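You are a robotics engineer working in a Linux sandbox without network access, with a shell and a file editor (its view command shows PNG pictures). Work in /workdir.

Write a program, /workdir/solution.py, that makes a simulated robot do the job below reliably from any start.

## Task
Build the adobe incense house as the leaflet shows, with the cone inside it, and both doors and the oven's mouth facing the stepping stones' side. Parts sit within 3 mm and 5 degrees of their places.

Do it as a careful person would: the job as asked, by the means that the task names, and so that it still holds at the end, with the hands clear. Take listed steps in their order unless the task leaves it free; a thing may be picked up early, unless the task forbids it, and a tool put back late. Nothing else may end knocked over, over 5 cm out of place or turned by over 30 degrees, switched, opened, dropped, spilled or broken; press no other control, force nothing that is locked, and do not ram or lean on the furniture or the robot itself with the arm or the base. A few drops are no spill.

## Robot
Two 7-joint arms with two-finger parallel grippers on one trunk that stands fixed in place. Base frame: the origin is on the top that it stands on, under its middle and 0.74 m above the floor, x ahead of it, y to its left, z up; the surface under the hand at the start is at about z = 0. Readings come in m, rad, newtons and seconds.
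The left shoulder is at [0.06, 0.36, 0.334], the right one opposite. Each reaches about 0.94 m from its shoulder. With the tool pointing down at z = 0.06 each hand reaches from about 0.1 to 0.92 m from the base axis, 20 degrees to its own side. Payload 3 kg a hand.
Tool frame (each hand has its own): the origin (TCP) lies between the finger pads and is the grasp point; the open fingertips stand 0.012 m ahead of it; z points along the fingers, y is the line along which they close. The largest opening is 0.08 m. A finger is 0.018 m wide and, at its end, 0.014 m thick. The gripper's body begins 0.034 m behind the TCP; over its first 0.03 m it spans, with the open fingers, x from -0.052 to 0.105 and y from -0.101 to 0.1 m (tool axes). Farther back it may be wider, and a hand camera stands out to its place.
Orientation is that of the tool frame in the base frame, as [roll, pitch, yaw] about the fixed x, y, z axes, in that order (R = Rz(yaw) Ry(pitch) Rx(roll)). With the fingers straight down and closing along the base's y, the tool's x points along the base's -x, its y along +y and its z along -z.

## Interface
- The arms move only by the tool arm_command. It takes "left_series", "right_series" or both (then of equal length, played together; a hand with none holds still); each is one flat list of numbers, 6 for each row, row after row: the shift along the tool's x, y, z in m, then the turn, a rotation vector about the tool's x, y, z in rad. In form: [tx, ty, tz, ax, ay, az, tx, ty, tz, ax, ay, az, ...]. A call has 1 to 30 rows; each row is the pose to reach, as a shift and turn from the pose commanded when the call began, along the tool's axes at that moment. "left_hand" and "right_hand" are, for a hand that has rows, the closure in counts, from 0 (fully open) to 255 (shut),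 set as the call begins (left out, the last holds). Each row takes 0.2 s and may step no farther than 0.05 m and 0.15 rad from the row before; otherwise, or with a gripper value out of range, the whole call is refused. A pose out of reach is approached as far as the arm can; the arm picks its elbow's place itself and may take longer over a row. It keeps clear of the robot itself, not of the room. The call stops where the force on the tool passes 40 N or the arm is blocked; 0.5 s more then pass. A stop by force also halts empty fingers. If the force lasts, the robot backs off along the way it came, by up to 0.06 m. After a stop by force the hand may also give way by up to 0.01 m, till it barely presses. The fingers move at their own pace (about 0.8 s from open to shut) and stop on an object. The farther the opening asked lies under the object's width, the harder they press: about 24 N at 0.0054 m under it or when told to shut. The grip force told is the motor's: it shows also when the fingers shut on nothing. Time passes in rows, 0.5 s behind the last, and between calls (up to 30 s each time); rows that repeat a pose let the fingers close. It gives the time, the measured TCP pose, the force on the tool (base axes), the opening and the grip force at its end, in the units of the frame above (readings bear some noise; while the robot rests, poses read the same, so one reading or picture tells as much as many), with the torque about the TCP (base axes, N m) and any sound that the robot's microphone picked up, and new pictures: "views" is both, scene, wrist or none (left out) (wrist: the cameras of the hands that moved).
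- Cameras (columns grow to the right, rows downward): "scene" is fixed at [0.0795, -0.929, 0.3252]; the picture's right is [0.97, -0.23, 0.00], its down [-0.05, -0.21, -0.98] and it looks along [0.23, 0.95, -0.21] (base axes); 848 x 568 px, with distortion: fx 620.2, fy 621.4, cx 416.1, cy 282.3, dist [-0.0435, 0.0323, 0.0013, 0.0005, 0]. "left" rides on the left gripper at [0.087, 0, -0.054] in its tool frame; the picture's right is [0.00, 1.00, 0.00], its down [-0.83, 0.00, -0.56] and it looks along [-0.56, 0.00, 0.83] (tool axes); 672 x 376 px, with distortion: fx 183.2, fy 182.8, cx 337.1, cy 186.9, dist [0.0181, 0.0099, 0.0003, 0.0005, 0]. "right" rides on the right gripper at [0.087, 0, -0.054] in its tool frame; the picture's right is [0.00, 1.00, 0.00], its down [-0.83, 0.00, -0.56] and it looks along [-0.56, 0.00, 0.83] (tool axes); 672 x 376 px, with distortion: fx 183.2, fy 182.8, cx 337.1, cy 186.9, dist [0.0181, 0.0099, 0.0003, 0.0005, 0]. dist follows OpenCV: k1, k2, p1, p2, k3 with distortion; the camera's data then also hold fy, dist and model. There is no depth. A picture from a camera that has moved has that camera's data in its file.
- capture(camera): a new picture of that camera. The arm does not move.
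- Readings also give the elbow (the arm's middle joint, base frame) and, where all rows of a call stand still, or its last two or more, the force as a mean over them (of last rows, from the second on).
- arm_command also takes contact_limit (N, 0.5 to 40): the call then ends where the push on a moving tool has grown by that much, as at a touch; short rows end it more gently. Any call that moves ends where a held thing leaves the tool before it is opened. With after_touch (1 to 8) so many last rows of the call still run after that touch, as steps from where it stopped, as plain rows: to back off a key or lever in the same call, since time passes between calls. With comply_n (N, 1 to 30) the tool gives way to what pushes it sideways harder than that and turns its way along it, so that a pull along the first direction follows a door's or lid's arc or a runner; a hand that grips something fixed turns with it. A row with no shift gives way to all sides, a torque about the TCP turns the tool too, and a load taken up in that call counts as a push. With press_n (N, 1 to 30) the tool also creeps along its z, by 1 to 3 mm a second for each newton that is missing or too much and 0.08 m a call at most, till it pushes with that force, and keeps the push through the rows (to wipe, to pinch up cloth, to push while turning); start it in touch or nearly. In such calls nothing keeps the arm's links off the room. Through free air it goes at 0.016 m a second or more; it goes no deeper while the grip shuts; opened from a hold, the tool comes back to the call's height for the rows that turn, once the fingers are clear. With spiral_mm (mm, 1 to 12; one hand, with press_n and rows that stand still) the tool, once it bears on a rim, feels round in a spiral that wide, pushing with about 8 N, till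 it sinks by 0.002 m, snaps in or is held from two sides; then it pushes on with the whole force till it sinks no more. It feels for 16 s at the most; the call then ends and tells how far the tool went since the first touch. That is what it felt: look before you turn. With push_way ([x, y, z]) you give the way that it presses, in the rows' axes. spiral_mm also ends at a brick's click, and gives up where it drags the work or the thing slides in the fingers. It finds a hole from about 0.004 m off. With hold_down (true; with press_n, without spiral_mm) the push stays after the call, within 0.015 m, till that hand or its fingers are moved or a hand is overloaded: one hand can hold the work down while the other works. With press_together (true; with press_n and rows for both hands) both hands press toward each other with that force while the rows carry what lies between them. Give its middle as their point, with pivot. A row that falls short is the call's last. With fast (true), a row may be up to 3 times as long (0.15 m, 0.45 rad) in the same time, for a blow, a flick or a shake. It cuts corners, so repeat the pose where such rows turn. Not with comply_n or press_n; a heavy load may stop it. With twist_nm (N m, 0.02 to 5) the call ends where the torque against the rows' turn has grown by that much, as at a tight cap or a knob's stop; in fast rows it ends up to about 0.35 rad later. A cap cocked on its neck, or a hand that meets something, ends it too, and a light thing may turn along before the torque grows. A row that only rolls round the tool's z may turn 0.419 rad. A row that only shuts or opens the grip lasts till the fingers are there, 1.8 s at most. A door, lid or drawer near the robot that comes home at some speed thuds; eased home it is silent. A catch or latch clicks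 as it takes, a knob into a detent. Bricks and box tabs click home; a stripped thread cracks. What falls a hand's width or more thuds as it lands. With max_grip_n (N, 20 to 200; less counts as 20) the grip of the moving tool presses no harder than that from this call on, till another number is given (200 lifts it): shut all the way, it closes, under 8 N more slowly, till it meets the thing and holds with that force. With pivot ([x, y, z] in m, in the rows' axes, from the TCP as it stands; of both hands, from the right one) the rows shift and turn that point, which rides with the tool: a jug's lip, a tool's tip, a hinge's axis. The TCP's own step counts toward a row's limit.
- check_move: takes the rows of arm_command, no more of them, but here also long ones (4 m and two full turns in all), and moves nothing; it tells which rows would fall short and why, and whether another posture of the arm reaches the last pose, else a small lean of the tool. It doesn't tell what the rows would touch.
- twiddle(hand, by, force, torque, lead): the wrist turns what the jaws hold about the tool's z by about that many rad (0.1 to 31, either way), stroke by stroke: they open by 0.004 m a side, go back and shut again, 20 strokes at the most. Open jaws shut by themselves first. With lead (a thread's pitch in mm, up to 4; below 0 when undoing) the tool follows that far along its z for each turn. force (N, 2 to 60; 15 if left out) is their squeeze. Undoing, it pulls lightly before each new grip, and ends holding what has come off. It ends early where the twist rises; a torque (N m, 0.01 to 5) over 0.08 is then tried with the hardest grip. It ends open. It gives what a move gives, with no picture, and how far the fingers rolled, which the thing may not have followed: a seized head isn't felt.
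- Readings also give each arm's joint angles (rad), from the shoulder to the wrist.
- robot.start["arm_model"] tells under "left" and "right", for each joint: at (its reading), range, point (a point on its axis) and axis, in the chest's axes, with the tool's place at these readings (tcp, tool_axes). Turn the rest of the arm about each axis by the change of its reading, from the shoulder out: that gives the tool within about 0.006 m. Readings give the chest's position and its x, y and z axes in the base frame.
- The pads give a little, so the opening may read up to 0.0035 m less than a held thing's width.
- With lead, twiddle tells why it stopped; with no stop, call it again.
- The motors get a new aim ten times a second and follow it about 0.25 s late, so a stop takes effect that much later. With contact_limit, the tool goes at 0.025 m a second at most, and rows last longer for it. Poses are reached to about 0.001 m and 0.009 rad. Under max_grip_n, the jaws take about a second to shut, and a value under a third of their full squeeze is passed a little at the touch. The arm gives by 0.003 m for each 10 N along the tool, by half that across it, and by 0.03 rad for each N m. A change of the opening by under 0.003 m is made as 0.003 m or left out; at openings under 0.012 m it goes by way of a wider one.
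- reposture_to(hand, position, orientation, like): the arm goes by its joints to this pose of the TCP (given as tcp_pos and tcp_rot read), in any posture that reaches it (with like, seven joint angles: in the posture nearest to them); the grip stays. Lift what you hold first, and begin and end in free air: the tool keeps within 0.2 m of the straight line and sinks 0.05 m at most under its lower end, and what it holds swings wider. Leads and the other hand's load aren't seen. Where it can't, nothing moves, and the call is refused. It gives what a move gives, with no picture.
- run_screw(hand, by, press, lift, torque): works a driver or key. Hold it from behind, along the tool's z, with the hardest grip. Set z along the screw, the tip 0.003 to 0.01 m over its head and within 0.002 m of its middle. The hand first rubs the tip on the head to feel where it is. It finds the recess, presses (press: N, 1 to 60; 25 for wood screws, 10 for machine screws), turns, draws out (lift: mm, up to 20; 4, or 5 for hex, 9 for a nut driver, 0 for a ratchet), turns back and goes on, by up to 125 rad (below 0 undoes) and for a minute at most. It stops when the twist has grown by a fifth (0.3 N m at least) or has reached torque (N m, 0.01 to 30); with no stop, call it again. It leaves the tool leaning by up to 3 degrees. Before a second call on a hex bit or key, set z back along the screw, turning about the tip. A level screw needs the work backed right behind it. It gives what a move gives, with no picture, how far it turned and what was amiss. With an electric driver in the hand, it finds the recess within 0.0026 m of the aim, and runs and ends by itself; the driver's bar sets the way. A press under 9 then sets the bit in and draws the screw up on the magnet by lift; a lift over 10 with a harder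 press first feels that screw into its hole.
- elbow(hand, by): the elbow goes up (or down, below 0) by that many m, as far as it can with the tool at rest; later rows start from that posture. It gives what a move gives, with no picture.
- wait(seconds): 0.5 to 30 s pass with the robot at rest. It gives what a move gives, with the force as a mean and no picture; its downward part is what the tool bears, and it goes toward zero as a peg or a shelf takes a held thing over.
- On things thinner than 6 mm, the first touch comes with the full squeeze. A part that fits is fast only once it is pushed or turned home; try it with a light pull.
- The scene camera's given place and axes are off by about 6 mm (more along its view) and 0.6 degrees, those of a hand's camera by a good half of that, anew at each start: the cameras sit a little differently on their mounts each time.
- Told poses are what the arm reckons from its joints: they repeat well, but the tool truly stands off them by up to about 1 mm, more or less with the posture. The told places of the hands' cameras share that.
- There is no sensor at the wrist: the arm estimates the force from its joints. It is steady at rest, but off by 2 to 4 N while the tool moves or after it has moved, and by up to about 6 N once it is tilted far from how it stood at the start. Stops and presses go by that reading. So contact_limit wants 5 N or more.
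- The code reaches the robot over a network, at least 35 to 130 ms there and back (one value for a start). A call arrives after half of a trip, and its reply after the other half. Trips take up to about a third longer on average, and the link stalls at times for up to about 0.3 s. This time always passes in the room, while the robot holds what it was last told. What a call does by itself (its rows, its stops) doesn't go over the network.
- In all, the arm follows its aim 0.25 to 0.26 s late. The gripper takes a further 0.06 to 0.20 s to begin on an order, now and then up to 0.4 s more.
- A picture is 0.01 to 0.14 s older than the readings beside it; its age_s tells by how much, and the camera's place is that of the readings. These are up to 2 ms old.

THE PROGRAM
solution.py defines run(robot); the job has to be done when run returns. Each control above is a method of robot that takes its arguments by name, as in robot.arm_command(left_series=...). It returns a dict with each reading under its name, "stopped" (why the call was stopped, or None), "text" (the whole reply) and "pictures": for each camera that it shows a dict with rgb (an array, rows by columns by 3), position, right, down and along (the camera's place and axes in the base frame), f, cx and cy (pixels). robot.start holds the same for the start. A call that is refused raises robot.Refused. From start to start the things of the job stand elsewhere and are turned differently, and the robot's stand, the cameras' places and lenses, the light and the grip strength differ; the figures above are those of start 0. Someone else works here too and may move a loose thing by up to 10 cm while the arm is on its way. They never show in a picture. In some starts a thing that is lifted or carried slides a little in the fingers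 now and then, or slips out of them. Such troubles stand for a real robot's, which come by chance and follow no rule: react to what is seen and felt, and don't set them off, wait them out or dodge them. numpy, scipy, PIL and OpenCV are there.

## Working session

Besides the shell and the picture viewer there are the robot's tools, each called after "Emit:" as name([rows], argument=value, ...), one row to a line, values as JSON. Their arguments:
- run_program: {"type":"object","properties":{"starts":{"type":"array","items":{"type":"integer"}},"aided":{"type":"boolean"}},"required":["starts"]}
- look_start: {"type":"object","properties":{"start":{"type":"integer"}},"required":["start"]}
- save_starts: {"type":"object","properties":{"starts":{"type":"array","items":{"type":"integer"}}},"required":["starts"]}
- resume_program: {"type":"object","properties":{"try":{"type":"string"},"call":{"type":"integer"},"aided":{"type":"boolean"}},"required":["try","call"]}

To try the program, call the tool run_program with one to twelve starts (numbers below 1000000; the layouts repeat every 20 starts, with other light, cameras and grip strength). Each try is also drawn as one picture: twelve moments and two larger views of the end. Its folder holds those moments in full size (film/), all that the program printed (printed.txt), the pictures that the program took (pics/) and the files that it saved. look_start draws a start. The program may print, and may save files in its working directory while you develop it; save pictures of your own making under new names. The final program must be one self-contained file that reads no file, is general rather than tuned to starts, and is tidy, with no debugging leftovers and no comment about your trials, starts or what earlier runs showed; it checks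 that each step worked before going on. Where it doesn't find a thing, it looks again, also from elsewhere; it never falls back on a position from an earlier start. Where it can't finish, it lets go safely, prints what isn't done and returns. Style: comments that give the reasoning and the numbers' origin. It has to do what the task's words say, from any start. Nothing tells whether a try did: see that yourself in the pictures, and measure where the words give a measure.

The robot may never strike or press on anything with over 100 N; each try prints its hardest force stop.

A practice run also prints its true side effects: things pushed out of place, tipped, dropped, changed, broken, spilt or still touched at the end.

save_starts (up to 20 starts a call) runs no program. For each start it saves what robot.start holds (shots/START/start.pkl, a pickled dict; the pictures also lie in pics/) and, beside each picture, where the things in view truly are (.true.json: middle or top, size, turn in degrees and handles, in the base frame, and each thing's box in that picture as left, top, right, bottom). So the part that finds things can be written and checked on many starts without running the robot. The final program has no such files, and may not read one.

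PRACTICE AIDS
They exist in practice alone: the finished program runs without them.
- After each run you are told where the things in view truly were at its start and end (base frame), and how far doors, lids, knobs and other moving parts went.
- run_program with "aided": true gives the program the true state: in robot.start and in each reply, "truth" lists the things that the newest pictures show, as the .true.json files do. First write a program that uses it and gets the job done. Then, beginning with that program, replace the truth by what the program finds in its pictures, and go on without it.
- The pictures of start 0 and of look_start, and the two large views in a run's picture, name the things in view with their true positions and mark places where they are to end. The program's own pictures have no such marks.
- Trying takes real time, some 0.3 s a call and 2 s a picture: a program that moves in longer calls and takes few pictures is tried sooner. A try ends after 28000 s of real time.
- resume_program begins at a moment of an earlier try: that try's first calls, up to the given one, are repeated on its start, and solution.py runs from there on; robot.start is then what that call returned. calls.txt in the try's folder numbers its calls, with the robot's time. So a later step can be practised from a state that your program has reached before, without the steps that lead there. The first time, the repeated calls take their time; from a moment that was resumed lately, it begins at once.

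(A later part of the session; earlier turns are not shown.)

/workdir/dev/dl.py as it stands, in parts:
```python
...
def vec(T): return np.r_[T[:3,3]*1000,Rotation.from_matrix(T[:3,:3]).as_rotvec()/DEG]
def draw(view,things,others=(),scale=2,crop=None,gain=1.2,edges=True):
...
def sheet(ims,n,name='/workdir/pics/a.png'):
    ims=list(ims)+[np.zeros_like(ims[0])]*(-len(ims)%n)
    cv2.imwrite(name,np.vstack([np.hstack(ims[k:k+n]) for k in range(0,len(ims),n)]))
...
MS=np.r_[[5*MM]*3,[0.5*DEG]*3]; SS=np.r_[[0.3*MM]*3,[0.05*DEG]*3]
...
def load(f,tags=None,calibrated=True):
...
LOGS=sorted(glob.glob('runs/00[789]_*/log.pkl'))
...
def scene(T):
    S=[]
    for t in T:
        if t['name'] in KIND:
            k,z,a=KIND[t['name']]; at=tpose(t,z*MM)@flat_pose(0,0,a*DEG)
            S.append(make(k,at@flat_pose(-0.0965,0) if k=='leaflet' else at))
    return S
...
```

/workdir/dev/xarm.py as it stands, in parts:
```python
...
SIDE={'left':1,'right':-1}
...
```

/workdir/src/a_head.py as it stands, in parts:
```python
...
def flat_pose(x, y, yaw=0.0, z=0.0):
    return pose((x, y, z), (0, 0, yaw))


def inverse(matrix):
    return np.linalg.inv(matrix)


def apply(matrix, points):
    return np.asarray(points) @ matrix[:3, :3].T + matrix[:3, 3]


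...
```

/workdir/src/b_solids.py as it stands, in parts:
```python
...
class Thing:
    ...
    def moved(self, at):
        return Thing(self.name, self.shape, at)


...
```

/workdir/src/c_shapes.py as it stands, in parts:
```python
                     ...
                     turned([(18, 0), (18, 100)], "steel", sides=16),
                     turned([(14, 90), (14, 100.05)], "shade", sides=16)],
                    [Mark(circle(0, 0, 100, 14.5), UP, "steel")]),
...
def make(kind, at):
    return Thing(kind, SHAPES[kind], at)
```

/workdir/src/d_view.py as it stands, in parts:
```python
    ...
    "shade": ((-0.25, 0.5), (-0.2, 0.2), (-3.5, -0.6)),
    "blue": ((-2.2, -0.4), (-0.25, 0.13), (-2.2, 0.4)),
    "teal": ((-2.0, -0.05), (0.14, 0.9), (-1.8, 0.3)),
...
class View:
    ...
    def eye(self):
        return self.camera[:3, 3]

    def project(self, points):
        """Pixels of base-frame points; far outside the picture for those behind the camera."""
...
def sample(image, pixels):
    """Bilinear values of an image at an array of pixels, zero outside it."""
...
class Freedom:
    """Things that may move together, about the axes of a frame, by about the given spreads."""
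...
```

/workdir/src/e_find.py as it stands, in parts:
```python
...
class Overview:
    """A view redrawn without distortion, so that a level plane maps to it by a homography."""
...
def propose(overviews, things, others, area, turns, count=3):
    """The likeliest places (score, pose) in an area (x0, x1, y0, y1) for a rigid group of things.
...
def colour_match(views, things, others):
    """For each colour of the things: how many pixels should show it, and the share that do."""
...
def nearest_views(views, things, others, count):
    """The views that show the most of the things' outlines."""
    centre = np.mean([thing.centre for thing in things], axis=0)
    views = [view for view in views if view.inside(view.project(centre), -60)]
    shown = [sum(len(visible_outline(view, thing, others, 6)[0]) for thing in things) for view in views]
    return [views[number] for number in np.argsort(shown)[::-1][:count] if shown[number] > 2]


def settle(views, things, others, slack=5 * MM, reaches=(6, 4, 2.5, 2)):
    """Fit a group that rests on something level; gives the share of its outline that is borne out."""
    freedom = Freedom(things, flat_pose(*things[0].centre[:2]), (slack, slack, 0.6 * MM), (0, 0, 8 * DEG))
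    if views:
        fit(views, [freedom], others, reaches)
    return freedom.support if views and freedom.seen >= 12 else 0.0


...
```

```bash
cd /workdir && cat tr.py && python3 tr.py | head -60; ls runs; ls shots | head -30
```

```text
import json,glob,pickle
for s in range(20):
    T={}
    for f in glob.glob(f'shots/{s}/pics/*.true.json'):
        for t in json.load(open(f))['things']:
            T[(t['name'],tuple(t['centre']))]=t
    d=pickle.load(open(f'shots/{s}/start.pkl','rb'))
    print('==',s,d['left_tcp_pos'],d['right_tcp_pos'],d['pictures']['scene']['position'],d['pictures']['scene']['along'],d['pictures']['left']['f'])
    print('; '.join(f"{k[0].replace('incense ','').replace('clay ','')} {k[1][0]},{k[1][1]} {T[k]['yaw']:.0f}" for k in sorted(T)))
== 0 [0.5371, 0.2192, 0.3266] [0.5916, -0.327, 0.2896] [ 0.0795 -0.929   0.3252] [ 0.2267  0.9504 -0.2128] 183.2
adobe house leaflet 0.581,-0.042 -87; cactus 0.411,0.053 150; yard plinth 0.269,-0.019 -92; dome oven 0.392,-0.131 -114; door wall 0.305,0.186 -81; extruder barrel 0.385,-0.42 -90; flat roof 0.502,-0.318 -152; cone 0.479,0.198 120; holder 0.186,0.329 -169; plain wall 0.348,0.193 -81; roof beam 0.235,-0.244 3; roof beam 0.237,-0.282 3; roof beam 0.239,-0.32 3; short wall 0.385,0.236 -81; short wall 0.397,0.165 -81; upper room 0.136,-0.136 35
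== 1 [0.5137, 0.4323, 0.2479] [0.5398, -0.0198, 0.347] [-0.0956 -0.0046  0.8869] [ 0.4377 -0.0314 -0.8986] 183.2
adobe house leaflet 0.639,0.032 -91; chimney pot 0.371,-0.157 161; cactus 0.312,-0.208 108; yard plinth 0.277,0.029 31; dome oven 0.445,-0.168 -54; door wall 0.361,0.235 -90; flat roof 0.515,-0.305 -92; cone 0.256,0.187 -19; holder 0.244,0.258 -85; plain wall 0.405,0.235 -90; roof beam 0.174,-0.15 30; roof beam 0.193,-0.182 30; roof beam 0.212,-0.215 30; short wall 0.449,0.199 -90; short wall 0.449,0.271 -90; upper room 0.417,0.375 34
== 2 [0.4849, 0.0209, 0.3227] [0.5731, -0.3602, 0.3223] [ 0.0556 -0.9098  0.4619] [ 0.2876  0.8729 -0.3941] 183.2
adobe house leaflet 0.526,-0.23 -87; chimney pot 0.356,-0.396 63; yard plinth 0.21,-0.13 -92; door wall 0.276,0.073 -91; extruder barrel 0.335,-0.52 -90; flat roof 0.359,-0.305 -98; holder 0.174,0.099 -76; plain wall 0.32,0.073 -91; roof beam 0.208,-0.366 -32; roof beam 0.228,-0.334 -32; roof beam 0.249,-0.302 -32; short wall 0.364,0.037 -91; short wall 0.365,0.109 -91; slotted drying block 0.32,0.073 -91; upper room 0.377,-0.07 -6
== 3 [0.633, 0.2244, 0.2396] [0.6177, -0.2879, 0.3281] [-0.039  -0.0181  1.003 ] [ 0.3849 -0.0415 -0.922 ] 183.2
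adobe house leaflet 0.635,-0.114 -89; chimney pot 0.241,0.176 -112; cactus 0.406,-0.161 39; yard plinth 0.214,-0.023 86; dome oven 0.475,-0.065 -42; door wall 0.383,0.113 -118; flat roof 0.367,-0.269 122; cone 0.312,0.276 -41; holder 0.125,0.151 -124; plain wall 0.422,0.092 -118; roof beam 0.224,-0.296 -2; roof beam 0.225,-0.258 -2; roof beam 0.226,-0.22 -2; short wall 0.444,0.04 -118; short wall 0.477,0.104 -118; upper room 0.356,-0.063 116
== 4 [0.487, 0.4631, 0.3295] [0.5398, -0.0194, 0.2548] [0.0596 0.1726 1.0895] [ 0.1077 -0.1539 -0.9822] 183.2
adobe house leaflet 0.589,-0.004 -90; chimney pot 0.118,0.187 157; cactus 0.344,-0.166 -8; yard plinth 0.2,0.029 -97; dome oven 0.356,-0.271 92; door wall 0.336,0.168 -88; flat roof 0.367,0.016 -31; cone 0.429,0.349 47; holder 0.329,-0.068 160; plain wall 0.38,0.17 -88; roof beam 0.15,-0.249 -16; roof beam 0.161,-0.213 -16; roof beam 0.171,-0.177 -16; short wall 0.423,0.207 -88; short wall 0.425,0.135 -88; upper room 0.176,0.192 -132
== 5 [0.5227, 0.4043, 0.2764] [0.5979, -0.0699, 0.2988] [ 0.1183 -0.7692  0.3442] [ 0.3184  0.9128 -0.2558] 183.2
adobe house leaflet 0.632,-0.008 -92; chimney pot 0.448,-0.032 -1; cactus 0.319,-0.273 10; yard plinth 0.294,-0.002 -92; dome oven 0.413,0.039 -19; door wall 0.247,0.264 -86; flat roof 0.456,-0.204 101; cone 0.514,0.291 -75; holder 0.142,0.111 -7; plain wall 0.291,0.268 -86; roof beam 0.265,-0.145 2; roof beam 0.267,-0.183 2; roof beam 0.268,-0.221 2; short wall 0.332,0.307 -86; short wall 0.337,0.235 -86; upper room 0.407,0.22 -83
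== 6 [0.4905, 0.4665, 0.312] [0.6654, -0.1174, 0.3056] [-0.6699  1.953   0.6693] [ 0.4328 -0.8694 -0.2383] 183.2
adobe house leaflet 0.634,0.02 -90; candle 0.347,0.709 -90; cactus 0.454,-0.137 150; yard plinth 0.318,0.036 -86; dome oven 0.438,0.004 -161; door wall 0.347,0.234 -86; flat roof 0.433,-0.206 -171; holder 0.442,0.387 138; plain wall 0.391,0.237 -86; roof beam 0.131,-0.159 36; roof beam 0.153,-0.19 36; roof beam 0.175,-0.221 36; short wall 0.433,0.275 -86; short wall 0.437,0.203 -86; slotted drying block 0.391,0.237 -86; upper room 0.201,0.294 -70
== 7 [0.5501, 0.1817, 0.3085] [0.5272, -0.3517, 0.2535] [0.1379 0.8026 0.3147] [ 0.2814 -0.9408 -0.1892] 183.2
chimney pot 0.363,-0.063 -46; cactus 0.392,0.035 -14; yard plinth 0.207,-0.045 -6; coil die 0.424,-0.56 -90; dome oven 0.362,-0.146 -168; door wall 0.301,0.184 -68; extruder barrel 0.435,-0.47 -90; flat roof 0.416,-0.327 75; holder 0.141,0.079 27; plain wall 0.342,0.2 -68; roof beam 0.174,-0.246 0; roof beam 0.174,-0.208 0; roof beam 0.174,-0.17 0; short wall 0.369,0.25 -68; short wall 0.396,0.184 -68; upper room 0.422,-0.225 -27
== 8 [0.5327, 0.4085, 0.2655] [0.5571, -0.051, 0.3057] [ 0.1268 -0.7334  0.3754] [ 0.3277  0.8887 -0.3206] 183.2
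adobe house leaflet 0.617,-0.048 -84; chimney pot 0.469,-0.079 -24; yard plinth 0.276,-0.017 19; dome oven 0.446,0.102 -125; door wall 0.268,0.274 -99; flat roof 0.449,-0.169 -102; cone 0.43,0.247 -131; holder 0.337,0.426 -77; plain wall 0.312,0.268 -99; roof beam 0.297,-0.174 5; roof beam 0.3,-0.212 5; roof beam 0.304,-0.249 5; short wall 0.35,0.226 -99; short wall 0.361,0.297 -99; slotted drying block 0.312,0.268 -99; upper room 0.241,0.149 0
== 9 [0.5616, 0.2142, 0.2869] [0.5565, -0.1993, 0.3259] [ 0.0583 -0.123   1.013 ] [ 0.2637  0.1449 -0.9537] 183.2
adobe house leaflet 0.633,-0.091 -92; chimney pot 0.31,0.135 35; cactus 0.438,-0.274 38; yard plinth 0.263,-0.086 -70; dome oven 0.324,-0.386 -170; door wall 0.385,0.151 -69; flat roof 0.435,-0.166 149; cone 0.46,-0.023 -139; holder 0.41,-0.075 -61; plain wall 0.426,0.167 -69; roof beam 0.296,-0.325 -4; roof beam 0.299,-0.287 -4; roof beam 0.301,-0.249 -4; short wall 0.455,0.216 -69; short wall 0.48,0.148 -69; upper room 0.282,0.214 -48
== 10 [0.4921, 0.2665, 0.2726] [0.5446, -0.1317, 0.2803] [0.1238 0.0236 1.0473] [ 0.1163  0.0326 -0.9927] 183.2
adobe house leaflet 0.64,0.011 -91; chimney pot 0.233,0.182 163; cactus 0.139,-0.158 -71; yard plinth 0.195,0.017 -72; dome oven 0.384,-0.084 41; door wall 0.335,0.276 -93; flat roof 0.448,-0.251 6; cone 0.381,0.113 -133; holder 0.488,0.279 101; plain wall 0.379,0.273 -93; roof beam 0.329,-0.228 -7; roof beam 0.333,-0.19 -7; roof beam 0.338,-0.153 -7; short wall 0.421,0.235 -93; short wall 0.425,0.307 -93; upper room 0.46,-0.139 -16
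== 11 [0.5833, 0.3179, 0.2537] [0.6111, -0.3, 0.3391] [-0.2107 -0.1342  1.3519] [ 0.3671  0.0724 -0.9274] 183.2
chimney pot 0.332,-0.013 4; cactus 0.477,-0.089 107; yard plinth 0.192,-0.044 -176; dome oven 0.433,0.024 144; door wall 0.38,0.164 -105; flat roof 0.448,-0.183 -128; cone 0.533,0.226 168; holder 0.306,0.166 12; plain wall 0.423,0.153 -105; roof beam 0.216,-0.21 18; roof beam 0.228,-0.246 18; roof beam 0.24,-0.282 18; short wall 0.456,0.107 -105; short wall 0.475,0.177 -105; slotted drying block 0.423,0.153 -105; upper room 0.369,-0.072 115
== 12 [0.6507, 0.1704, 0.3058] [0.4429, -0.2817, 0.2548] [-0.0139 -0.9254  0.4564] [ 0.2829  0.8921 -0.3524] 183.2
chimney pot 0.471,-0.192 -150; cactus 0.416,-0.251 -13; yard plinth 0.303,-0.084 -95; dome oven 0.43,-0.096 35; door wall 0.369,0.14 -98; extruder barrel 0.435,-0.47 -90; flat roof 0.425,-0.376 8; cone 0.3,0.116 10; holder 0.29,0.067 76; plain wall 0.413,0.134 -98; roof beam 0.234,-0.266 27; roof beam 0.251,-0.3 27; roof beam 0.268,-0.334 27; short wall 0.451,0.092 -98; short wall 0.462,0.163 -98; upper room 0.178,-0.012 35
== 13 [0.6162, 0.1686, 0.2693] [0.5455, -0.2737, 0.3281] [0.1267 0.7318 0.4582] [ 0.3668 -0.8351 -0.4099] 183.2
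adobe house leaflet 0.622,-0.075 -90; chimney pot 0.116,0.039 30; cactus 0.484,-0.311 73; yard plinth 0.28,-0.084 -91; dome oven 0.432,-0.168 45; door wall 0.39,0.098 -90; flat roof 0.445,-0.4 -3; cone 0.315,0.198 70; holder 0.371,0.266 155; plain wall 0.434,0.098 -90; roof beam 0.278,-0.23 1; roof beam 0.279,-0.306 1; roof beam 0.279,-0.268 1; short wall 0.478,0.062 -90; short wall 0.478,0.134 -90; upper room 0.478,-0.038 74
== 14 [0.4897, 0.2693, 0.3084] [0.6432, -0.2705, 0.2448] [ 0.0361 -0.8027  0.3978] [ 0.4987  0.8089 -0.3116] 183.2
chimney pot 0.481,0.07 34; cactus 0.522,-0.328 155; yard plinth 0.258,0.011 -81; dome oven 0.324,-0.286 -30; door wall 0.283,0.304 -94; extruder barrel 0.435,-0.37 -90; flat roof 0.408,-0.014 -90; cone 0.493,0.159 128; holder 0.41,0.133 -166; plain wall 0.327,0.301 -94; roof beam 0.221,-0.262 -11; roof beam 0.228,-0.224 -11; roof beam 0.236,-0.187 -11; short wall 0.368,0.261 -94; short wall 0.374,0.333 -94; upper room 0.428,-0.16 44
== 15 [0.4319, 0.5067, 0.3479] [0.5179, 0.0087, 0.3404] [-0.1423  0.1112  1.4108] [ 0.255  -0.0475 -0.9658] 183.2
adobe house leaflet 0.543,0.037 -90; chimney pot 0.396,-0.011 -115; cactus 0.317,-0.275 -145; yard plinth 0.258,0.008 -103; dome oven 0.38,-0.209 169; door wall 0.262,0.224 -79; flat roof 0.3,-0.177 -90; cone 0.246,0.349 22; holder 0.071,0.219 -59; plain wall 0.305,0.233 -79; roof beam 0.154,-0.227 -11; roof beam 0.162,-0.19 -11; roof beam 0.169,-0.152 -11; short wall 0.341,0.277 -79; short wall 0.355,0.206 -79; upper room 0.173,0.168 109
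== 16 [0.5752, 0.3473, 0.2488] [0.5946, -0.1077, 0.2571] [-0.1801  0.0662  1.2996] [ 0.4053 -0.0252 -0.9138] 183.2
adobe house leaflet 0.639,0.019 -91; chimney pot 0.486,0.009 98; cactus 0.409,-0.048 -159; yard plinth 0.247,-0.026 -1; dome oven 0.393,0.107 -67; door wall 0.388,0.279 -121; flat roof 0.414,-0.215 -22; cone 0.269,0.144 69; holder 0.499,-0.069 -22; plain wall 0.426,0.256 -121; roof beam 0.262,-0.244 -19; roof beam 0.275,-0.209 -19; roof beam 0.287,-0.173 -19; short wall 0.445,0.202 -121; short wall 0.482,0.264 -121; upper room 0.281,0.244 -57
== 17 [0.642, 0.1973, 0.2499] [0.4927, -0.2427, 0.3435] [ 0.073 -0.891  0.542] [ 0.2072  0.8703 -0.4468] 183.2
adobe house leaflet 0.625,-0.075 -87; chimney pot 0.129,-0.204 -16; cactus 0.476,-0.135 -65; yard plinth 0.303,-0.1 -89; dome oven 0.425,-0.037 -70; door wall 0.301,0.181 -70; flat roof 0.495,-0.364 23; cone 0.234,0.208 101; holder 0.202,0.067 94; plain wall 0.343,0.196 -70; ribbed drying board 0.361,-0.324 -75; roof beam 0.352,-0.287 15; roof beam 0.361,-0.324 15; roof beam 0.371,-0.36 15; short wall 0.372,0.245 -70; short wall 0.396,0.177 -70
== 18 [0.533, 0.2397, 0.2526] [0.5222, -0.2382, 0.2489] [-0.09   -1.1512  0.5488] [ 0.2985  0.8929 -0.3372] 183.2
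chimney pot 0.25,0.094 -68; cactus 0.441,-0.326 35; yard plinth 0.225,-0.057 74; dome oven 0.46,-0.015 -82; door wall 0.365,0.146 -53; flat roof 0.461,-0.209 64; cone 0.259,0.18 -13; holder 0.369,-0.078 -104; plain wall 0.4,0.172 -53; roof beam 0.283,-0.27 34; roof beam 0.304,-0.302 34; roof beam 0.326,-0.333 34; short wall 0.414,0.227 -53; short wall 0.457,0.17 -53; slotted drying block 0.4,0.172 -53; upper room 0.439,-0.104 46
== 19 [0.5413, 0.398, 0.2693] [0.5925, -0.1099, 0.2421] [-0.0131 -0.9691  0.7984] [ 0.2476  0.8017 -0.544 ] 183.2
adobe house leaflet 0.6,-0.013 -89; chimney pot 0.404,0.045 -23; cactus 0.456,0.06 128; yard plinth 0.295,0.02 -90; dome oven 0.397,-0.213 131; door wall 0.334,0.286 -88; flat roof 0.43,-0.099 -23; holder 0.221,0.213 29; plain wall 0.378,0.288 -88; roof beam 0.189,-0.182 21; roof beam 0.203,-0.217 21; roof beam 0.216,-0.253 21; short wall 0.42,0.325 -88; short wall 0.423,0.253 -88; slotted drying block 0.378,0.288 -88; upper room 0.552,0.252 74
002_start3
003_start3
004_start0
005_start1
006_start1
007_start13
007_start14
007_start2
007_start7
008_start0
008_start10
008_start4
009_start21
009_start23
009_start25
009_start26
009_start28
009_start29
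009_start31
009_start32
009_start35
009_start36
009_start37
009_start38
0
1
10
11
12
13
14
15
16
17
18
19
2
3
4
5
6
7
8
9
```

View /workdir/start0/pics/000_scene.png

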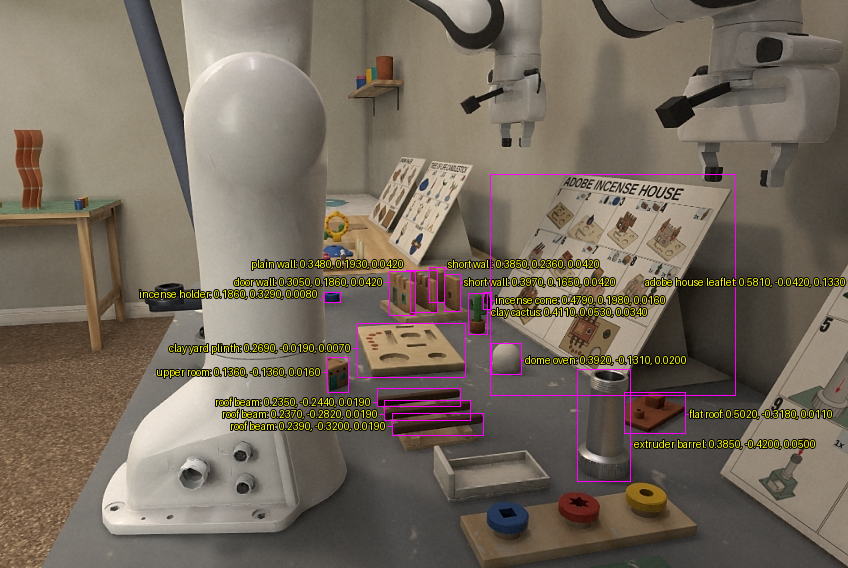

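```bash
cd /workdir && cat > dev/t12.py <<'EOF'
exec(open('/workdir/dev/dl.py').read())
C=pickle.load(open('/workdir/dev/cache.pkl','rb'))
I=np.eye(4)
for f in LOGS[int(sys.argv[1])::int(sys.argv[2])]:
    V,T=load(f,['survey','calib'],False); S=scene(T); tp=[t for t in S if t.name=='plinth'][0]; s=f[9:-8]
    for h in SIDE:
        t0=time.time()
        vs=[v for v in V if v.hand==h and v.tag=='survey']; vc=[v for v in V if v.hand==h and v.tag=='calib']
        O=[Overview(v) for v in vs]; best=None
        sc,at=propose(O,[make('plinth',I)],[],(0.0,0.62,-0.56,0.55),np.arange(0,360,6)*DEG,1)[0]
        e0=vec(inverse(tp.at)@at)
        res=[]
        for turn in (0,np.pi):
            vs[0].mount.error=np.eye(4)
            P=make('plinth',at@flat_pose(0,0,turn)); fr=Freedom([P],P.at,(0.015,0.015,0.0007),(0.15*DEG,0.15*DEG,0.1))
            fit(nearest_views(vs,[P],[],4),[fr],reaches=(12,8,6,4,3,2),mount_spread=MS); res.append((fr.support,P,vs[0].mount.error))
        res.sort(key=lambda r:-r[0]); P=res[0][1]; vs[0].mount.error=res[0][2]
        e1=vec(inverse(tp.at)@P.at)
        fr=Freedom([P],P.at,(0.01,0.01,0.0007),(0.15*DEG,0.15*DEG,0.1)); fit(vc,[fr],reaches=(12,8,6,4,3,2,2),mount_spread=MS)
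        d=vec(inverse(C[f][0][h])@vs[0].mount.error)
        print(s,h,f'{sc:.2f}',e0[[0,1,5]].round(),f'{res[0][0]:.2f} {res[1][0]:.2f}',e1[[0,1,5]].round(),f'{fr.support:.2f}',d,round(time.time()-t0),flush=True)
EOF
export OMP_NUM_THREADS=1 OPENBLAS_NUM_THREADS=1; (python3 dev/t12.py 0 2 > /tmp/a0 2>&1 & python3 dev/t12.py 1 2 > /tmp/a1 2>&1; wait); cat /tmp/a0 /tmp/a1; python3 - <<'EOF'
import pickle
d=pickle.load(open('/workdir/shots/0/start.pkl','rb'))
print(d['arm_model']['right'])
EOF
```

```text
start13 left 0.62 [6. 0. 1.] 0.95 0.50 [ 2.  1. -0.] 1.00 [-0.12 -0.   -0.   -0.    0.04 -0.04] 2
start13 right 0.76 [-4. -0.  1.] 0.95 0.45 [ 2.  0. -0.] 1.00 [ 0.06  0.01  0.    0.   -0.02  0.01] 2
start2 left 0.67 [-5. -0.  2.] 0.94 0.45 [-0. -1. -0.] 1.00 [ 0.01  0.01  0.01  0.   -0.    0.  ] 2
start2 right 0.77 [5. 0. 2.] 0.96 0.45 [-0. -0. -0.] 0.99 [ 0.02 -0.01 -0.   -0.   -0.01  0.  ] 2
start0 left 0.72 [1. 1. 2.] 0.96 0.49 [ 1. -0.  0.] 1.00 [ 0.04  0.01  0.01  0.   -0.02  0.01] 3
start0 right 0.73 [1. 6. 2.] 0.93 0.44 [ 0. -0.  0.] 1.00 [-0.05 -0.    0.   -0.    0.02 -0.02] 2
start4 left 0.75 [-1. -0.  1.] 0.98 0.47 [-0. -1.  0.] 1.00 [-0.07  0.01  0.    0.    0.03 -0.02] 2
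start4 right 0.64 [-10.  -6.   1.] 0.98 0.47 [-0. -2.  0.] 1.00 [-0.09  0.01  0.    0.    0.03 -0.03] 2
start23 left 0.73 [ 3. -1. -2.] 0.97 0.45 [-1. -0. -0.] 1.00 [-0.05  0.01  0.01  0.01  0.02 -0.01] 2
start23 right 0.73 [-3.  9. -2.] 0.98 0.47 [-0.  1.  0.] 1.00 [ 0.04  0.01  0.01  0.   -0.01  0.01] 2
start26 left 0.71 [1. 2. 2.] 0.95 0.50 [1. 0. 0.] 1.00 [-0.03 -0.   -0.   -0.    0.01 -0.01] 2
start26 right 0.70 [ 6. -3.  2.] 0.98 0.51 [1. 0. 0.] 1.00 [ 0.09  0.02  0.01  0.01 -0.03  0.03] 2
start29 left 0.65 [ 3. -4. -2.] 0.96 0.50 [ 0. -1.  0.] 0.97 [ 0.03  0.    0.01  0.   -0.01  0.01] 2
start29 right 0.77 [-2. -2. -2.] 0.98 0.48 [-0. -0.  1.] 1.00 [-0.16 -0.03  0.   -0.01  0.06 -0.06] 2
start32 left 0.67 [ 6.  3. -1.] 0.97 0.51 [ 1.  1. -0.] 1.00 [-0.04  0.01  0.    0.    0.01 -0.  ] 2
start32 right 0.79 [ 2. -8. -1.] 0.94 0.46 [ 1. -0. -0.] 1.00 [-0.01 -0.01 -0.   -0.    0.   -0.  ] 2
start36 left 0.73 [3. 1. 1.] 0.98 0.47 [-1.  0. -0.] 1.00 [ 0.04  0.02  0.01  0.01 -0.01  0.01] 2
start36 right 0.67 [-7.  6.  1.] 0.93 0.39 [-2.  5. -0.] 1.00 [ 0.12 -0.05 -0.05 -0.03 -0.04  0.02] 2
start38 left 0.65 [ 1.  5. -2.] 0.95 0.44 [-1.  0.  0.] 1.00 [ 0.06 -0.   -0.   -0.   -0.02  0.01] 2
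start38 right 0.74 [ 1.  5. -2.] 0.96 0.45 [-1.  1.  0.] 1.00 [-0.1   0.03  0.01  0.01  0.04 -0.04] 3
start14 left 0.68 [1. 2. 3.] 0.90 0.42 [0. 0. 1.] 1.00 [-0.02  0.    0.01  0.    0.01 -0.  ] 2
start14 right 0.67 [-4.  3.  3.] 0.97 0.46 [-0. -0.  1.] 1.00 [-0.07 -0.01 -0.   -0.    0.02 -0.02] 2
start7 left 0.61 [-6. -6.  0.] 0.91 0.43 [ 1. -1.  0.] 1.00 [-0.   -0.02 -0.   -0.01  0.    0.  ] 2
start7 right 0.68 [-2. -0.  0.] 0.89 0.40 [-0. -0.  0.] 1.00 [-0.04  0.02  0.01  0.01  0.02 -0.01] 2
start10 left 0.70 [-3.  1. -0.] 0.92 0.43 [ 1. -1. -0.] 0.99 [ 0.1  -0.   -0.   -0.   -0.04  0.03] 2
start10 right 0.74 [ 3.  4. -0.] 0.95 0.46 [ 1.  0. -0.] 1.00 [ 0.06  0.03  0.01  0.01 -0.02  0.01] 2
start21 left 0.73 [-4. -2. -1.] 0.92 0.47 [-0. -0.  0.] 0.99 [ 0.01 -0.   -0.   -0.   -0.    0.  ] 2
start21 right 0.68 [-4. -2. -1.] 0.96 0.48 [-1. -1.  0.] 0.99 [ 0.02  0.03  0.01  0.01 -0.01  0.  ] 2
start25 left 0.70 [ 3. -4.  2.] 0.96 0.46 [ 0.  1. -0.] 1.00 [-0.09 -0.01  0.   -0.    0.03 -0.03] 2
start25 right 0.69 [-7.  1.  2.] 0.98 0.49 [ 1.  2. -0.] 1.00 [-0.03 -0.01  0.   -0.    0.01 -0.01] 2
start28 left 0.68 [-5.  4. -1.] 0.93 0.43 [-0. -1. -0.] 1.00 [-0.04 -0.    0.   -0.    0.01 -0.01] 2
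start28 right 0.76 [-2. -3. -1.] 0.98 0.50 [ 0. -0. -0.] 1.00 [ 0.01 -0.01 -0.01 -0.   -0.   -0.  ] 2
start31 left 0.61 [ 2. -4.  2.] 0.96 0.48 [ 0. -1. -0.] 1.00 [-0.11  0.02  0.02  0.01  0.04 -0.04] 2
start31 right 0.71 [2. 1. 2.] 0.91 0.41 [-0. -0. -0.] 1.00 [-0.01 -0.02 -0.01 -0.01  0.   -0.01] 2
start35 left 0.74 [ 5. -7.  1.] 0.95 0.46 [ 1. -0.  0.] 1.00 [-0.07  0.    0.    0.    0.02 -0.02] 2
start35 right 0.73 [-1. -3.  1.] 0.96 0.48 [0. 1. 0.] 1.00 [ 0.09  0.01  0.01  0.01 -0.04  0.03] 2
start37 left 0.68 [-0. -3. -1.] 0.96 0.50 [ 0. -0. -0.] 1.00 [-0.07  0.01  0.01  0.    0.02 -0.02] 2
start37 right 0.79 [-0. -3. -1.] 0.98 0.49 [ 0.  1. -1.] 1.00 [ 0.01 -0.    0.   -0.   -0.    0.  ] 2
{'at': [0.05027, 0.0007, 0.01152, 2.18306, -0.0007, 0.95766, 0.06213], 'range': [[-2.86234, 2.86234], [-1.72788, 1.72788], [-2.86234, 2.86234], [0.10472, 3.03687], [-2.86234, 2.86234], [-0.57596, 3.12414], [-3.64774, 2.07694]], 'point': [[0.06, -0.36, 0.0], [0.06, -0.36, 0.0], [0.0602, -0.36, 0.316], [0.1426, -0.3549, 0.316], [0.5034, -0.3326, 0.1626], [0.5034, -0.3326, 0.1626], [0.5913, -0.3272, 0.0556]], 'axis': [[0.0, 0.0, 1.0], [-0.0502, 0.9987, 0.0], [0.0007, 0.0, 1.0], [-0.0617, 0.9981, 0.0], [0.8164, 0.0505, -0.5753], [-0.0621, 0.9981, -0.0006], [0.0003, -0.0006, -1.0]], 'slides': [False, False, False, False, False, False, False], 'tcp': [0.5913, -0.3272, -0.0444], 'tool_axes': [[-1.0, 0.0, -0.0003], [0.0, 1.0, -0.0006], [0.0003, -0.0006, -1.0]]}
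```

```bash
cd /workdir && cat > dev/t13.py <<'EOF'
exec(open('/workdir/dev/dl.py').read())
I=np.eye(4); ims=[]
for f in LOGS:
    V,T=load(f,['survey']); S=scene(T); b=[t for t in S if t.name=='barrel']
    if not b: print(f,'no barrel'); continue
    b=b[0]; o=[t for t in S if t is not b]
    vs=nearest_views(V,[b],o,3)
    print(f,vec(b.at)[:2],len(vs),round(settle(vs,[b],o),2),[ (sample(v.tones,v.project(apply(b.at,[[0,0,0.1]])))[0]) for v in vs])
    if len(ims)<24: ims+=[draw(v,[b],o,2,(200,200)) for v in vs[:2]]
sheet(ims,6)
EOF
python3 dev/t13.py
```

```text
runs/007_start13/log.pkl [ 435. -470.] 3 0.85 [array([ 0.03, -0.01, -0.76], dtype=float32), array([ 0.04, -0.  , -0.74], dtype=float32), array([ 0.05, -0.01, -1.17], dtype=float32)]
runs/007_start14/log.pkl [ 435. -370.] 3 0.9 [array([ 0.03, -0.01, -0.78], dtype=float32), array([ 0.05,  0.01, -0.78], dtype=float32), array([ 0.02, -0.01, -0.7 ], dtype=float32)]
runs/007_start2/log.pkl [ 335. -520.] 3 0.9 [array([ 0.09,  0.01, -0.8 ], dtype=float32), array([ 0.09,  0.01, -1.19], dtype=float32), array([0., 0., 0.], dtype=float32)]
runs/007_start7/log.pkl [ 435. -470.] 3 0.83 [array([ 0.08, -0.03, -0.65], dtype=float32), array([ 0.05,  0.01, -0.75], dtype=float32), array([ 0.13,  0.02, -1.13], dtype=float32)]
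runs/008_start0/log.pkl [ 385. -420.] 3 0.89 [array([ 0.04,  0.01, -0.35], dtype=float32), array([ 0.07,  0.03, -0.83], dtype=float32), array([ 0.04,  0.01, -0.78], dtype=float32)]
runs/008_start10/log.pkl [ 435. -370.] 3 0.9 [array([ 0.02,  0.  , -0.38], dtype=float32), array([ 0.06,  0.01, -0.46], dtype=float32), array([ 0.05,  0.02, -0.69], dtype=float32)]
runs/008_start4/log.pkl [ 385. -370.] 3 0.86 [array([ 0.03, -0.01, -0.45], dtype=float32), array([ 0.05, -0.02, -1.02], dtype=float32), array([ 0.  ,  0.  , -0.67], dtype=float32)]
runs/009_start21/log.pkl [ 435. -370.] 3 0.91 [array([ 0.  ,  0.  , -0.52], dtype=float32), array([ 0.01,  0.  , -0.51], dtype=float32), array([ 0.02,  0.01, -0.69], dtype=float32)]
runs/009_start23/log.pkl [ 435. -470.] 3 0.88 [array([ 0.05, -0.01, -0.67], dtype=float32), array([ 0.05,  0.01, -0.76], dtype=float32), array([ 0.06, -0.01, -1.15], dtype=float32)]
runs/009_start25/log.pkl [ 435. -370.] 3 0.88 [array([ 0.03, -0.01, -0.53], dtype=float32), array([ 0.08, -0.01, -0.68], dtype=float32), array([ 0.02, -0.  , -0.74], dtype=float32)]
runs/009_start26/log.pkl [ 435. -370.] 3 0.88 [array([ 0.03,  0.01, -0.81], dtype=float32), array([ 0.05,  0.  , -0.83], dtype=float32), array([ 0.08,  0.06, -1.2 ], dtype=float32)]
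runs/009_start28/log.pkl [ 435. -370.] 3 0.89 [array([ 0.04, -0.01, -0.29], dtype=float32), array([ 0.03,  0.  , -0.36], dtype=float32), array([ 0.02,  0.  , -0.55], dtype=float32)]
runs/009_start29/log.pkl [ 435. -470.] 3 0.87 [array([ 0.02,  0.02, -0.53], dtype=float32), array([ 0.03,  0.02, -0.48], dtype=float32), array([ 0.02,  0.02, -0.84], dtype=float32)]
runs/009_start31/log.pkl [ 435. -470.] 3 0.87 [array([ 0.05,  0.02, -0.51], dtype=float32), array([ 0.06, -0.  , -0.53], dtype=float32), array([ 0.06, -0.01, -0.82], dtype=float32)]
runs/009_start32/log.pkl [ 435. -470.] 3 0.87 [array([ 0.03,  0.01, -0.52], dtype=float32), array([ 0.04,  0.  , -0.43], dtype=float32), array([ 0.06,  0.02, -1.02], dtype=float32)]
runs/009_start35/log.pkl [ 335. -370.] 3 0.91 [array([ 0.09,  0.02, -0.94], dtype=float32), array([ 0.07, -0.01, -1.03], dtype=float32), array([ 0.05,  0.02, -0.38], dtype=float32)]
runs/009_start36/log.pkl [ 435. -370.] 3 0.84 [array([ 0.08, -0.  , -0.65], dtype=float32), array([ 0.07,  0.02, -0.75], dtype=float32), array([ 0.07,  0.01, -0.71], dtype=float32)]
runs/009_start37/log.pkl [ 435. -470.] 3 0.87 [array([ 0.05,  0.01, -0.62], dtype=float32), array([ 0.06,  0.01, -0.59], dtype=float32), array([ 0.06,  0.03, -1.1 ], dtype=float32)]
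runs/009_start38/log.pkl [ 435. -470.] 3 0.86 [array([ 0.05,  0.  , -0.65], dtype=float32), array([-0.  , -0.  , -0.62], dtype=float32), array([ 0.01,  0.03, -1.05], dtype=float32)]
```

View /workdir/pics/a.png

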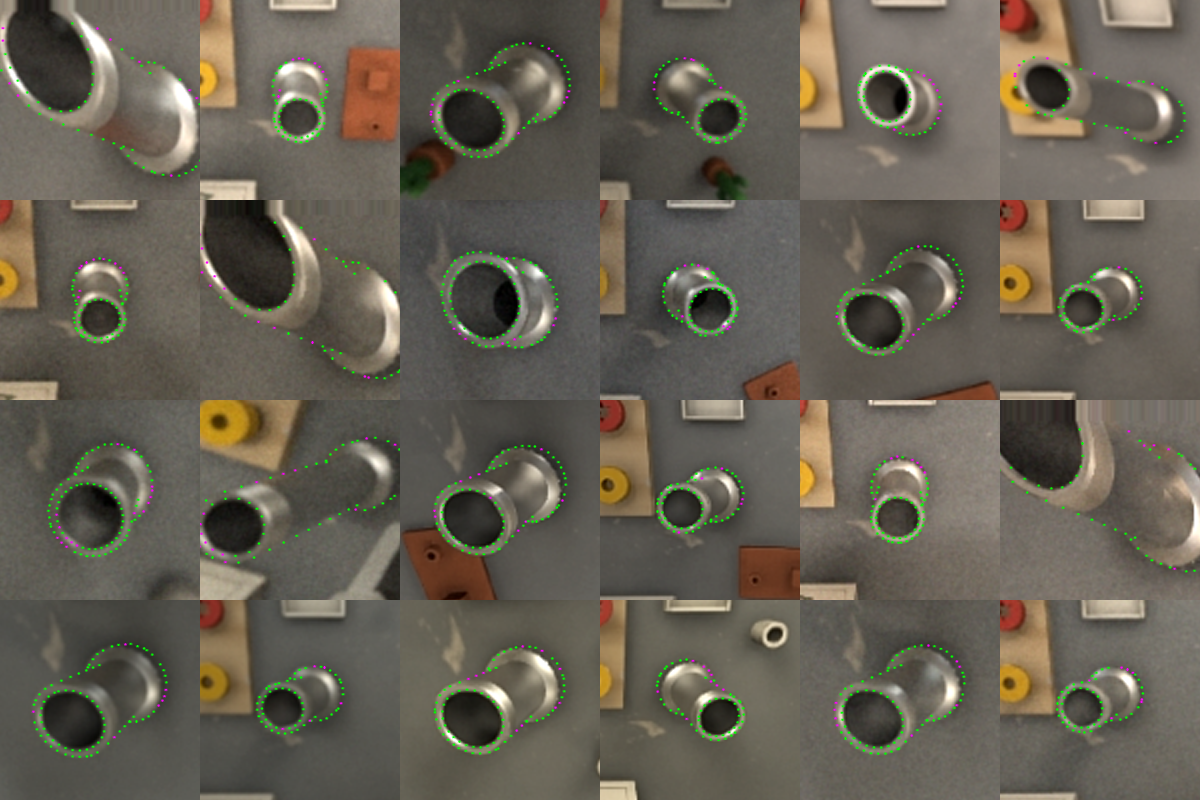

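```bash
cd /workdir && python3 - <<'EOF'
import re
p='src/d_view.py'; s=open(p).read()
s=s.replace('''    "blue": ((-2.2''','''    "bore": ((-0.1, 0.2), (-0.08, 0.1), (-3.5, -0.22)),
    "blue": ((-2.2''')
open(p,'w').write(s)
p='src/c_shapes.py'; s=open(p).read()
s=s.replace('''(14, 100.05)], "shade"''','''(14, 100.05)], "bore"''')
open(p,'w').write(s)
EOF
cat > dev/t14.py <<'EOF'
exec(open('/workdir/dev/dl.py').read())
I=np.eye(4)
for f in LOGS[int(sys.argv[1])::int(sys.argv[2])]:
    V,T=load(f,['survey','calib']); S=scene(T); O=[Overview(v) for v in V]; s=f[9:-8]
    b=[t for t in S if t.name=='barrel'][0]; o=[t for t in S if t.name in('leaflet','plinth','rack','board','door wall','plain wall','short wall','beam')]
    pr=propose(O,[make('barrel',I)],o,(0,0.62,-0.56,0.55),[0],5)
    s+=' barrel '+str([(round(sc,2),int(np.linalg.norm(at[:2,3]-b.at[:2,3])*1000)) for sc,at in pr[:3]])
    for t in S:
        if t.name in('door wall','room','oven'):
            o=[u for u in S if u is not t]; vs=nearest_views(V,[t],o,6); settle(vs,[t],o)
            s+='\n    '+t.name+' '
            for a in {'door wall':(0,180),'room':(0,90,180,270),'oven':(0,15,30,60,90,135,180,225,270,300,330,345)}[t.name]:
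                m=colour_match(vs,[t.moved(t.at@flat_pose(0,0,a*DEG))],o); ar,sh=m.get('shade' if t.name=='oven' else 'teal',(0,0))
                s+=f'{ar:.0f}:{sh:.2f} '
    print(s,flush=True)
EOF
export OMP_NUM_THREADS=1 OPENBLAS_NUM_THREADS=1; (python3 dev/t14.py 0 2 > /tmp/a0 2>&1 & python3 dev/t14.py 1 2 > /tmp/a1 2>&1; wait); cat /tmp/a0 /tmp/a1 | sed 's/np.float64//g'
```

```text
start13 barrel [((0.76), 3), ((0.63), 723), ((0.6), 595)]
    door wall 745:0.16 80:0.00 
    room 3:0.00 28:0.00 489:0.00 309:0.00 
    oven 10:0.01 4:0.00 1:0.00 14:0.00 155:0.00 482:0.00 591:0.00 485:0.00 234:0.00 56:0.00 23:0.00 15:0.01 
start2 barrel [((0.63), 1), ((0.62), 568), ((0.57), 173)]
    door wall 483:0.18 229:0.00 
    room 1203:0.80 0:0.00 2:0.00 1246:0.00 
    oven 232:0.80 338:0.40 429:0.08 534:0.00 549:0.00 351:0.00 46:0.00 0:0.00 1:0.00 16:0.12 110:0.58 177:0.75 
start0 barrel [((0.79), 2), ((0.68), 703), ((0.64), 173)]
    door wall 459:0.23 383:0.00 
    room 315:0.63 1203:0.00 752:0.00 0:0.00 
    oven 535:0.62 501:0.48 440:0.18 284:0.00 92:0.00 0:0.00 0:0.00 31:0.04 246:0.00 387:0.01 507:0.17 535:0.50 
start4 barrel [((0.75), 2), ((0.61), 685), ((0.58), 204)]
    door wall 6694:0.35 122:0.00 
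    room 14:0.00 437:0.00 1213:0.00 120:0.00 
    oven 18:0.00 23:0.00 43:0.00 73:0.00 88:0.00 86:0.00 46:0.00 46:0.00 52:0.06 39:0.22 21:0.07 12:0.00 
start23 barrel [((0.74), 3), ((0.64), 186), ((0.61), 583)]
    door wall 3298:0.30 31:0.00 
    room 36:0.01 1079:0.00 594:0.00 13:0.00 
    oven 216:0.46 167:0.41 125:0.19 64:0.01 20:0.00 1:0.00 0:0.00 13:0.00 126:0.00 201:0.00 235:0.05 235:0.29 
start26 barrel [((0.74), 3), ((0.57), 512), ((0.55), 689)]
    door wall 221:0.07 355:0.00 
    room 233:0.57 823:0.00 159:0.00 38:0.00 
    oven 245:0.67 275:0.42 318:0.07 382:0.00 355:0.00 143:0.00 21:0.00 3:0.00 10:0.00 67:0.00 164:0.19 204:0.51 
start29 barrel [((0.77), 4), ((0.63), 585), ((0.63), 716)]
    door wall 638:0.17 186:0.00 
    room 384:0.66 350:0.00 68:0.00 53:0.00 
    oven 128:0.39 127:0.30 112:0.09 69:0.00 24:0.00 10:0.00 15:0.01 19:0.01 40:0.00 83:0.01 121:0.07 126:0.27 
start32 barrel [((0.76), 3), ((0.62), 712), ((0.61), 585)]
    door wall 671:0.08 177:0.00 
    room 1475:0.86 321:0.00 0:0.00 274:0.00 
    oven 15:0.63 8:0.61 5:0.12 0:0.00 35:0.00 184:0.00 267:0.00 381:0.00 374:0.00 205:0.00 43:0.02 32:0.19 
start36 barrel [((0.77), 3), ((0.58), 685), ((0.55), 512)]
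    door wall 523:0.05 332:0.00 
    room 339:0.59 493:0.00 63:0.00 43:0.00 
    oven 710:0.20 712:0.16 700:0.05 601:0.00 374:0.00 46:0.00 0:0.00 7:0.00 81:0.00 346:0.00 563:0.09 654:0.18 
start38 barrel [((0.79), 3), ((0.61), 587), ((0.57), 760)]
    door wall 1309:0.17 169:0.00 
    room 122:0.26 28:0.00 226:0.00 418:0.00 
    oven 164:0.24 155:0.26 132:0.10 74:0.00 35:0.00 16:0.00 6:0.00 22:0.00 81:0.00 146:0.00 179:0.07 169:0.15 
start14 barrel [((0.76), 3), ((0.59), 153), ((0.59), 178)]
    door wall 260:0.24 733:0.00 
    room 115:0.12 9:0.00 158:0.00 293:0.00 
    oven 41:0.14 41:0.04 46:0.05 47:0.25 34:0.07 52:0.00 142:0.00 169:0.00 111:0.00 53:0.00 29:0.00 34:0.11 
start7 barrel [((0.74), 3), ((0.64), 721), ((0.59), 732)]
    door wall 1554:0.29 293:0.00 
    room 190:0.47 35:0.00 66:0.00 209:0.00 
    oven 591:0.58 628:0.41 671:0.09 628:0.00 465:0.00 149:0.00 8:0.00 0:0.00 12:0.00 141:0.00 404:0.24 517:0.54 
start10 barrel [((0.79), 3), ((0.61), 677), ((0.61), 636)]
    door wall 851:0.23 160:0.00 
    room 201:0.59 2:0.00 69:0.00 477:0.00 
    oven 16:0.55 12:0.55 6:0.09 0:0.00 1:0.00 46:0.00 236:0.00 338:0.00 282:0.00 145:0.01 59:0.08 30:0.21 
start21 barrel [((0.8), 3), ((0.57), 512), ((0.52), 149)]
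    door wall 524:0.32 127:0.00 
    room 179:0.22 3:0.00 74:0.00 353:0.00 
    oven 88:0.22 90:0.09 80:0.02 59:0.00 33:0.04 9:0.00 5:0.00 37:0.00 66:0.00 78:0.00 91:0.05 97:0.17 
start25 barrel [((0.79), 3), ((0.6), 181), ((0.59), 160)]
    door wall 618:0.16 537:0.00 
    room 404:0.55 700:0.00 0:0.00 76:0.00 
    oven 363:0.77 300:0.66 236:0.26 93:0.00 12:0.00 0:0.00 13:0.00 124:0.00 326:0.00 425:0.00 438:0.13 422:0.50 
start28 barrel [((0.78), 0), ((0.62), 153), ((0.59), 635)]
    door wall 107:0.00 639:0.00 
    room 1286:0.79 909:0.00 31:0.00 52:0.00 
    oven 365:0.28 440:0.11 466:0.00 447:0.00 335:0.00 68:0.00 1:0.00 2:0.00 12:0.00 48:0.00 146:0.06 254:0.24 
start31 barrel [((0.77), 3), ((0.59), 744), ((0.54), 612)]
    door wall 728:0.09 185:0.00 
    room 118:0.21 231:0.00 71:0.00 58:0.00 
    oven 39:0.57 68:0.24 78:0.03 172:0.00 218:0.00 180:0.00 79:0.00 18:0.00 2:0.00 4:0.00 15:0.15 25:0.48 
start35 barrel [((0.79), 2), ((0.62), 228), ((0.6), 445)]
    door wall 596:0.25 645:0.00 
    room 741:0.64 16:0.00 222:0.00 1515:0.00 
    oven 304:0.60 314:0.41 317:0.06 274:0.01 160:0.01 43:0.00 30:0.00 16:0.09 10:0.00 60:0.00 212:0.24 265:0.48 
start37 barrel [((0.78), 3), ((0.63), 725), ((0.58), 174)]
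    door wall 834:0.08 303:0.00 
    room 284:0.44 0:0.00 135:0.00 745:0.00 
    oven 495:0.28 501:0.17 496:0.04 362:0.00 226:0.00 13:0.00 0:0.00 1:0.00 106:0.00 260:0.00 403:0.12 459:0.27 
```

```bash
cd /workdir && cat > dev/t15.py <<'EOF'
exec(open('/workdir/dev/dl.py').read())
ims=[]
for f in LOGS:
    V,T=load(f); S=scene(T); t=[t for t in S if t.name=='oven'][0]; o=[u for u in S if u is not t]
    vs=nearest_views(V,[t],o,6); settle(vs,[t],o)
    ar=[colour_match([v],[t],o).get('shade',(0,0)) for v in vs]; k=int(np.argmax([a[0] for a in ar])); v=vs[k]
    if ar[k][0]<50: continue
    pts=apply(t.at,np.array([(0,-20.5,z) for z in (4,10,15,19)]+[(13,-16.3,14),(-13,-16.3,14)])*MM)
    print(f[9:-8],np.round(ar[k],2),sample(v.tones,v.project(pts))[:,2],sample(v.tones,v.project(pts))[:4,0])
    ims.append(draw(v,[t],o,4,(200,200)))
sheet(ims,6)
EOF
python3 dev/t15.py
```

```text
start2 [121.95   0.95] [-0.6  -0.82 -1.75 -2.74 -0.37 -0.59] [0.18 0.24 0.29 0.32]
start7 [389.04   0.59] [-0.51 -0.21 -0.68 -2.62 -0.26 -0.3 ] [0.12 0.09 0.07 0.33]
start0 [1539.61    0.88] [ 0.    0.   -0.92 -2.68  0.01  0.18] [0.   0.   0.22 0.27]
start10 [600.75   0.93] [-0.44 -1.18 -2.65 -2.8  -0.09 -0.11] [0.14 0.2  0.17 0.2 ]
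start23 [95.51  0.59] [-0.3   0.03 -2.42 -2.37 -0.24  0.14] [0.1  0.06 0.38 0.41]
start25 [195.19   0.91] [-0.55 -0.67 -0.98 -1.76 -0.32 -0.3 ] [0.1  0.12 0.1  0.16]
start26 [158.38   0.84] [-0.6  -0.63 -0.92 -1.43 -0.29 -0.34] [0.17 0.22 0.26 0.37]
start28 [191.31   0.38] [ 0.    0.18 -0.73 -2.03  0.21 -0.05] [0.14 0.12 0.16 0.47]
start29 [58.   0.6] [-0.48 -0.3  -0.66 -2.31 -0.14 -0.4 ] [0.16 0.18 0.19 0.3 ]
start35 [213.3    0.59] [-0.24  0.07 -2.03 -2.66  0.15 -0.31] [0.16 0.14 0.39 0.24]
start36 [213.87   0.21] [ 0.22  0.25 -1.31 -1.93  0.05  0.18] [0.16 0.1  0.29 0.69]
start37 [147.22   0.3 ] [-0.18  0.21 -0.25 -1.78 -0.18  0.12] [0.17 0.12 0.13 0.34]
start38 [102.46   0.33] [-0.07  0.23 -2.04 -2.27  0.02  0.19] [0.1  0.06 0.45 0.51]
```

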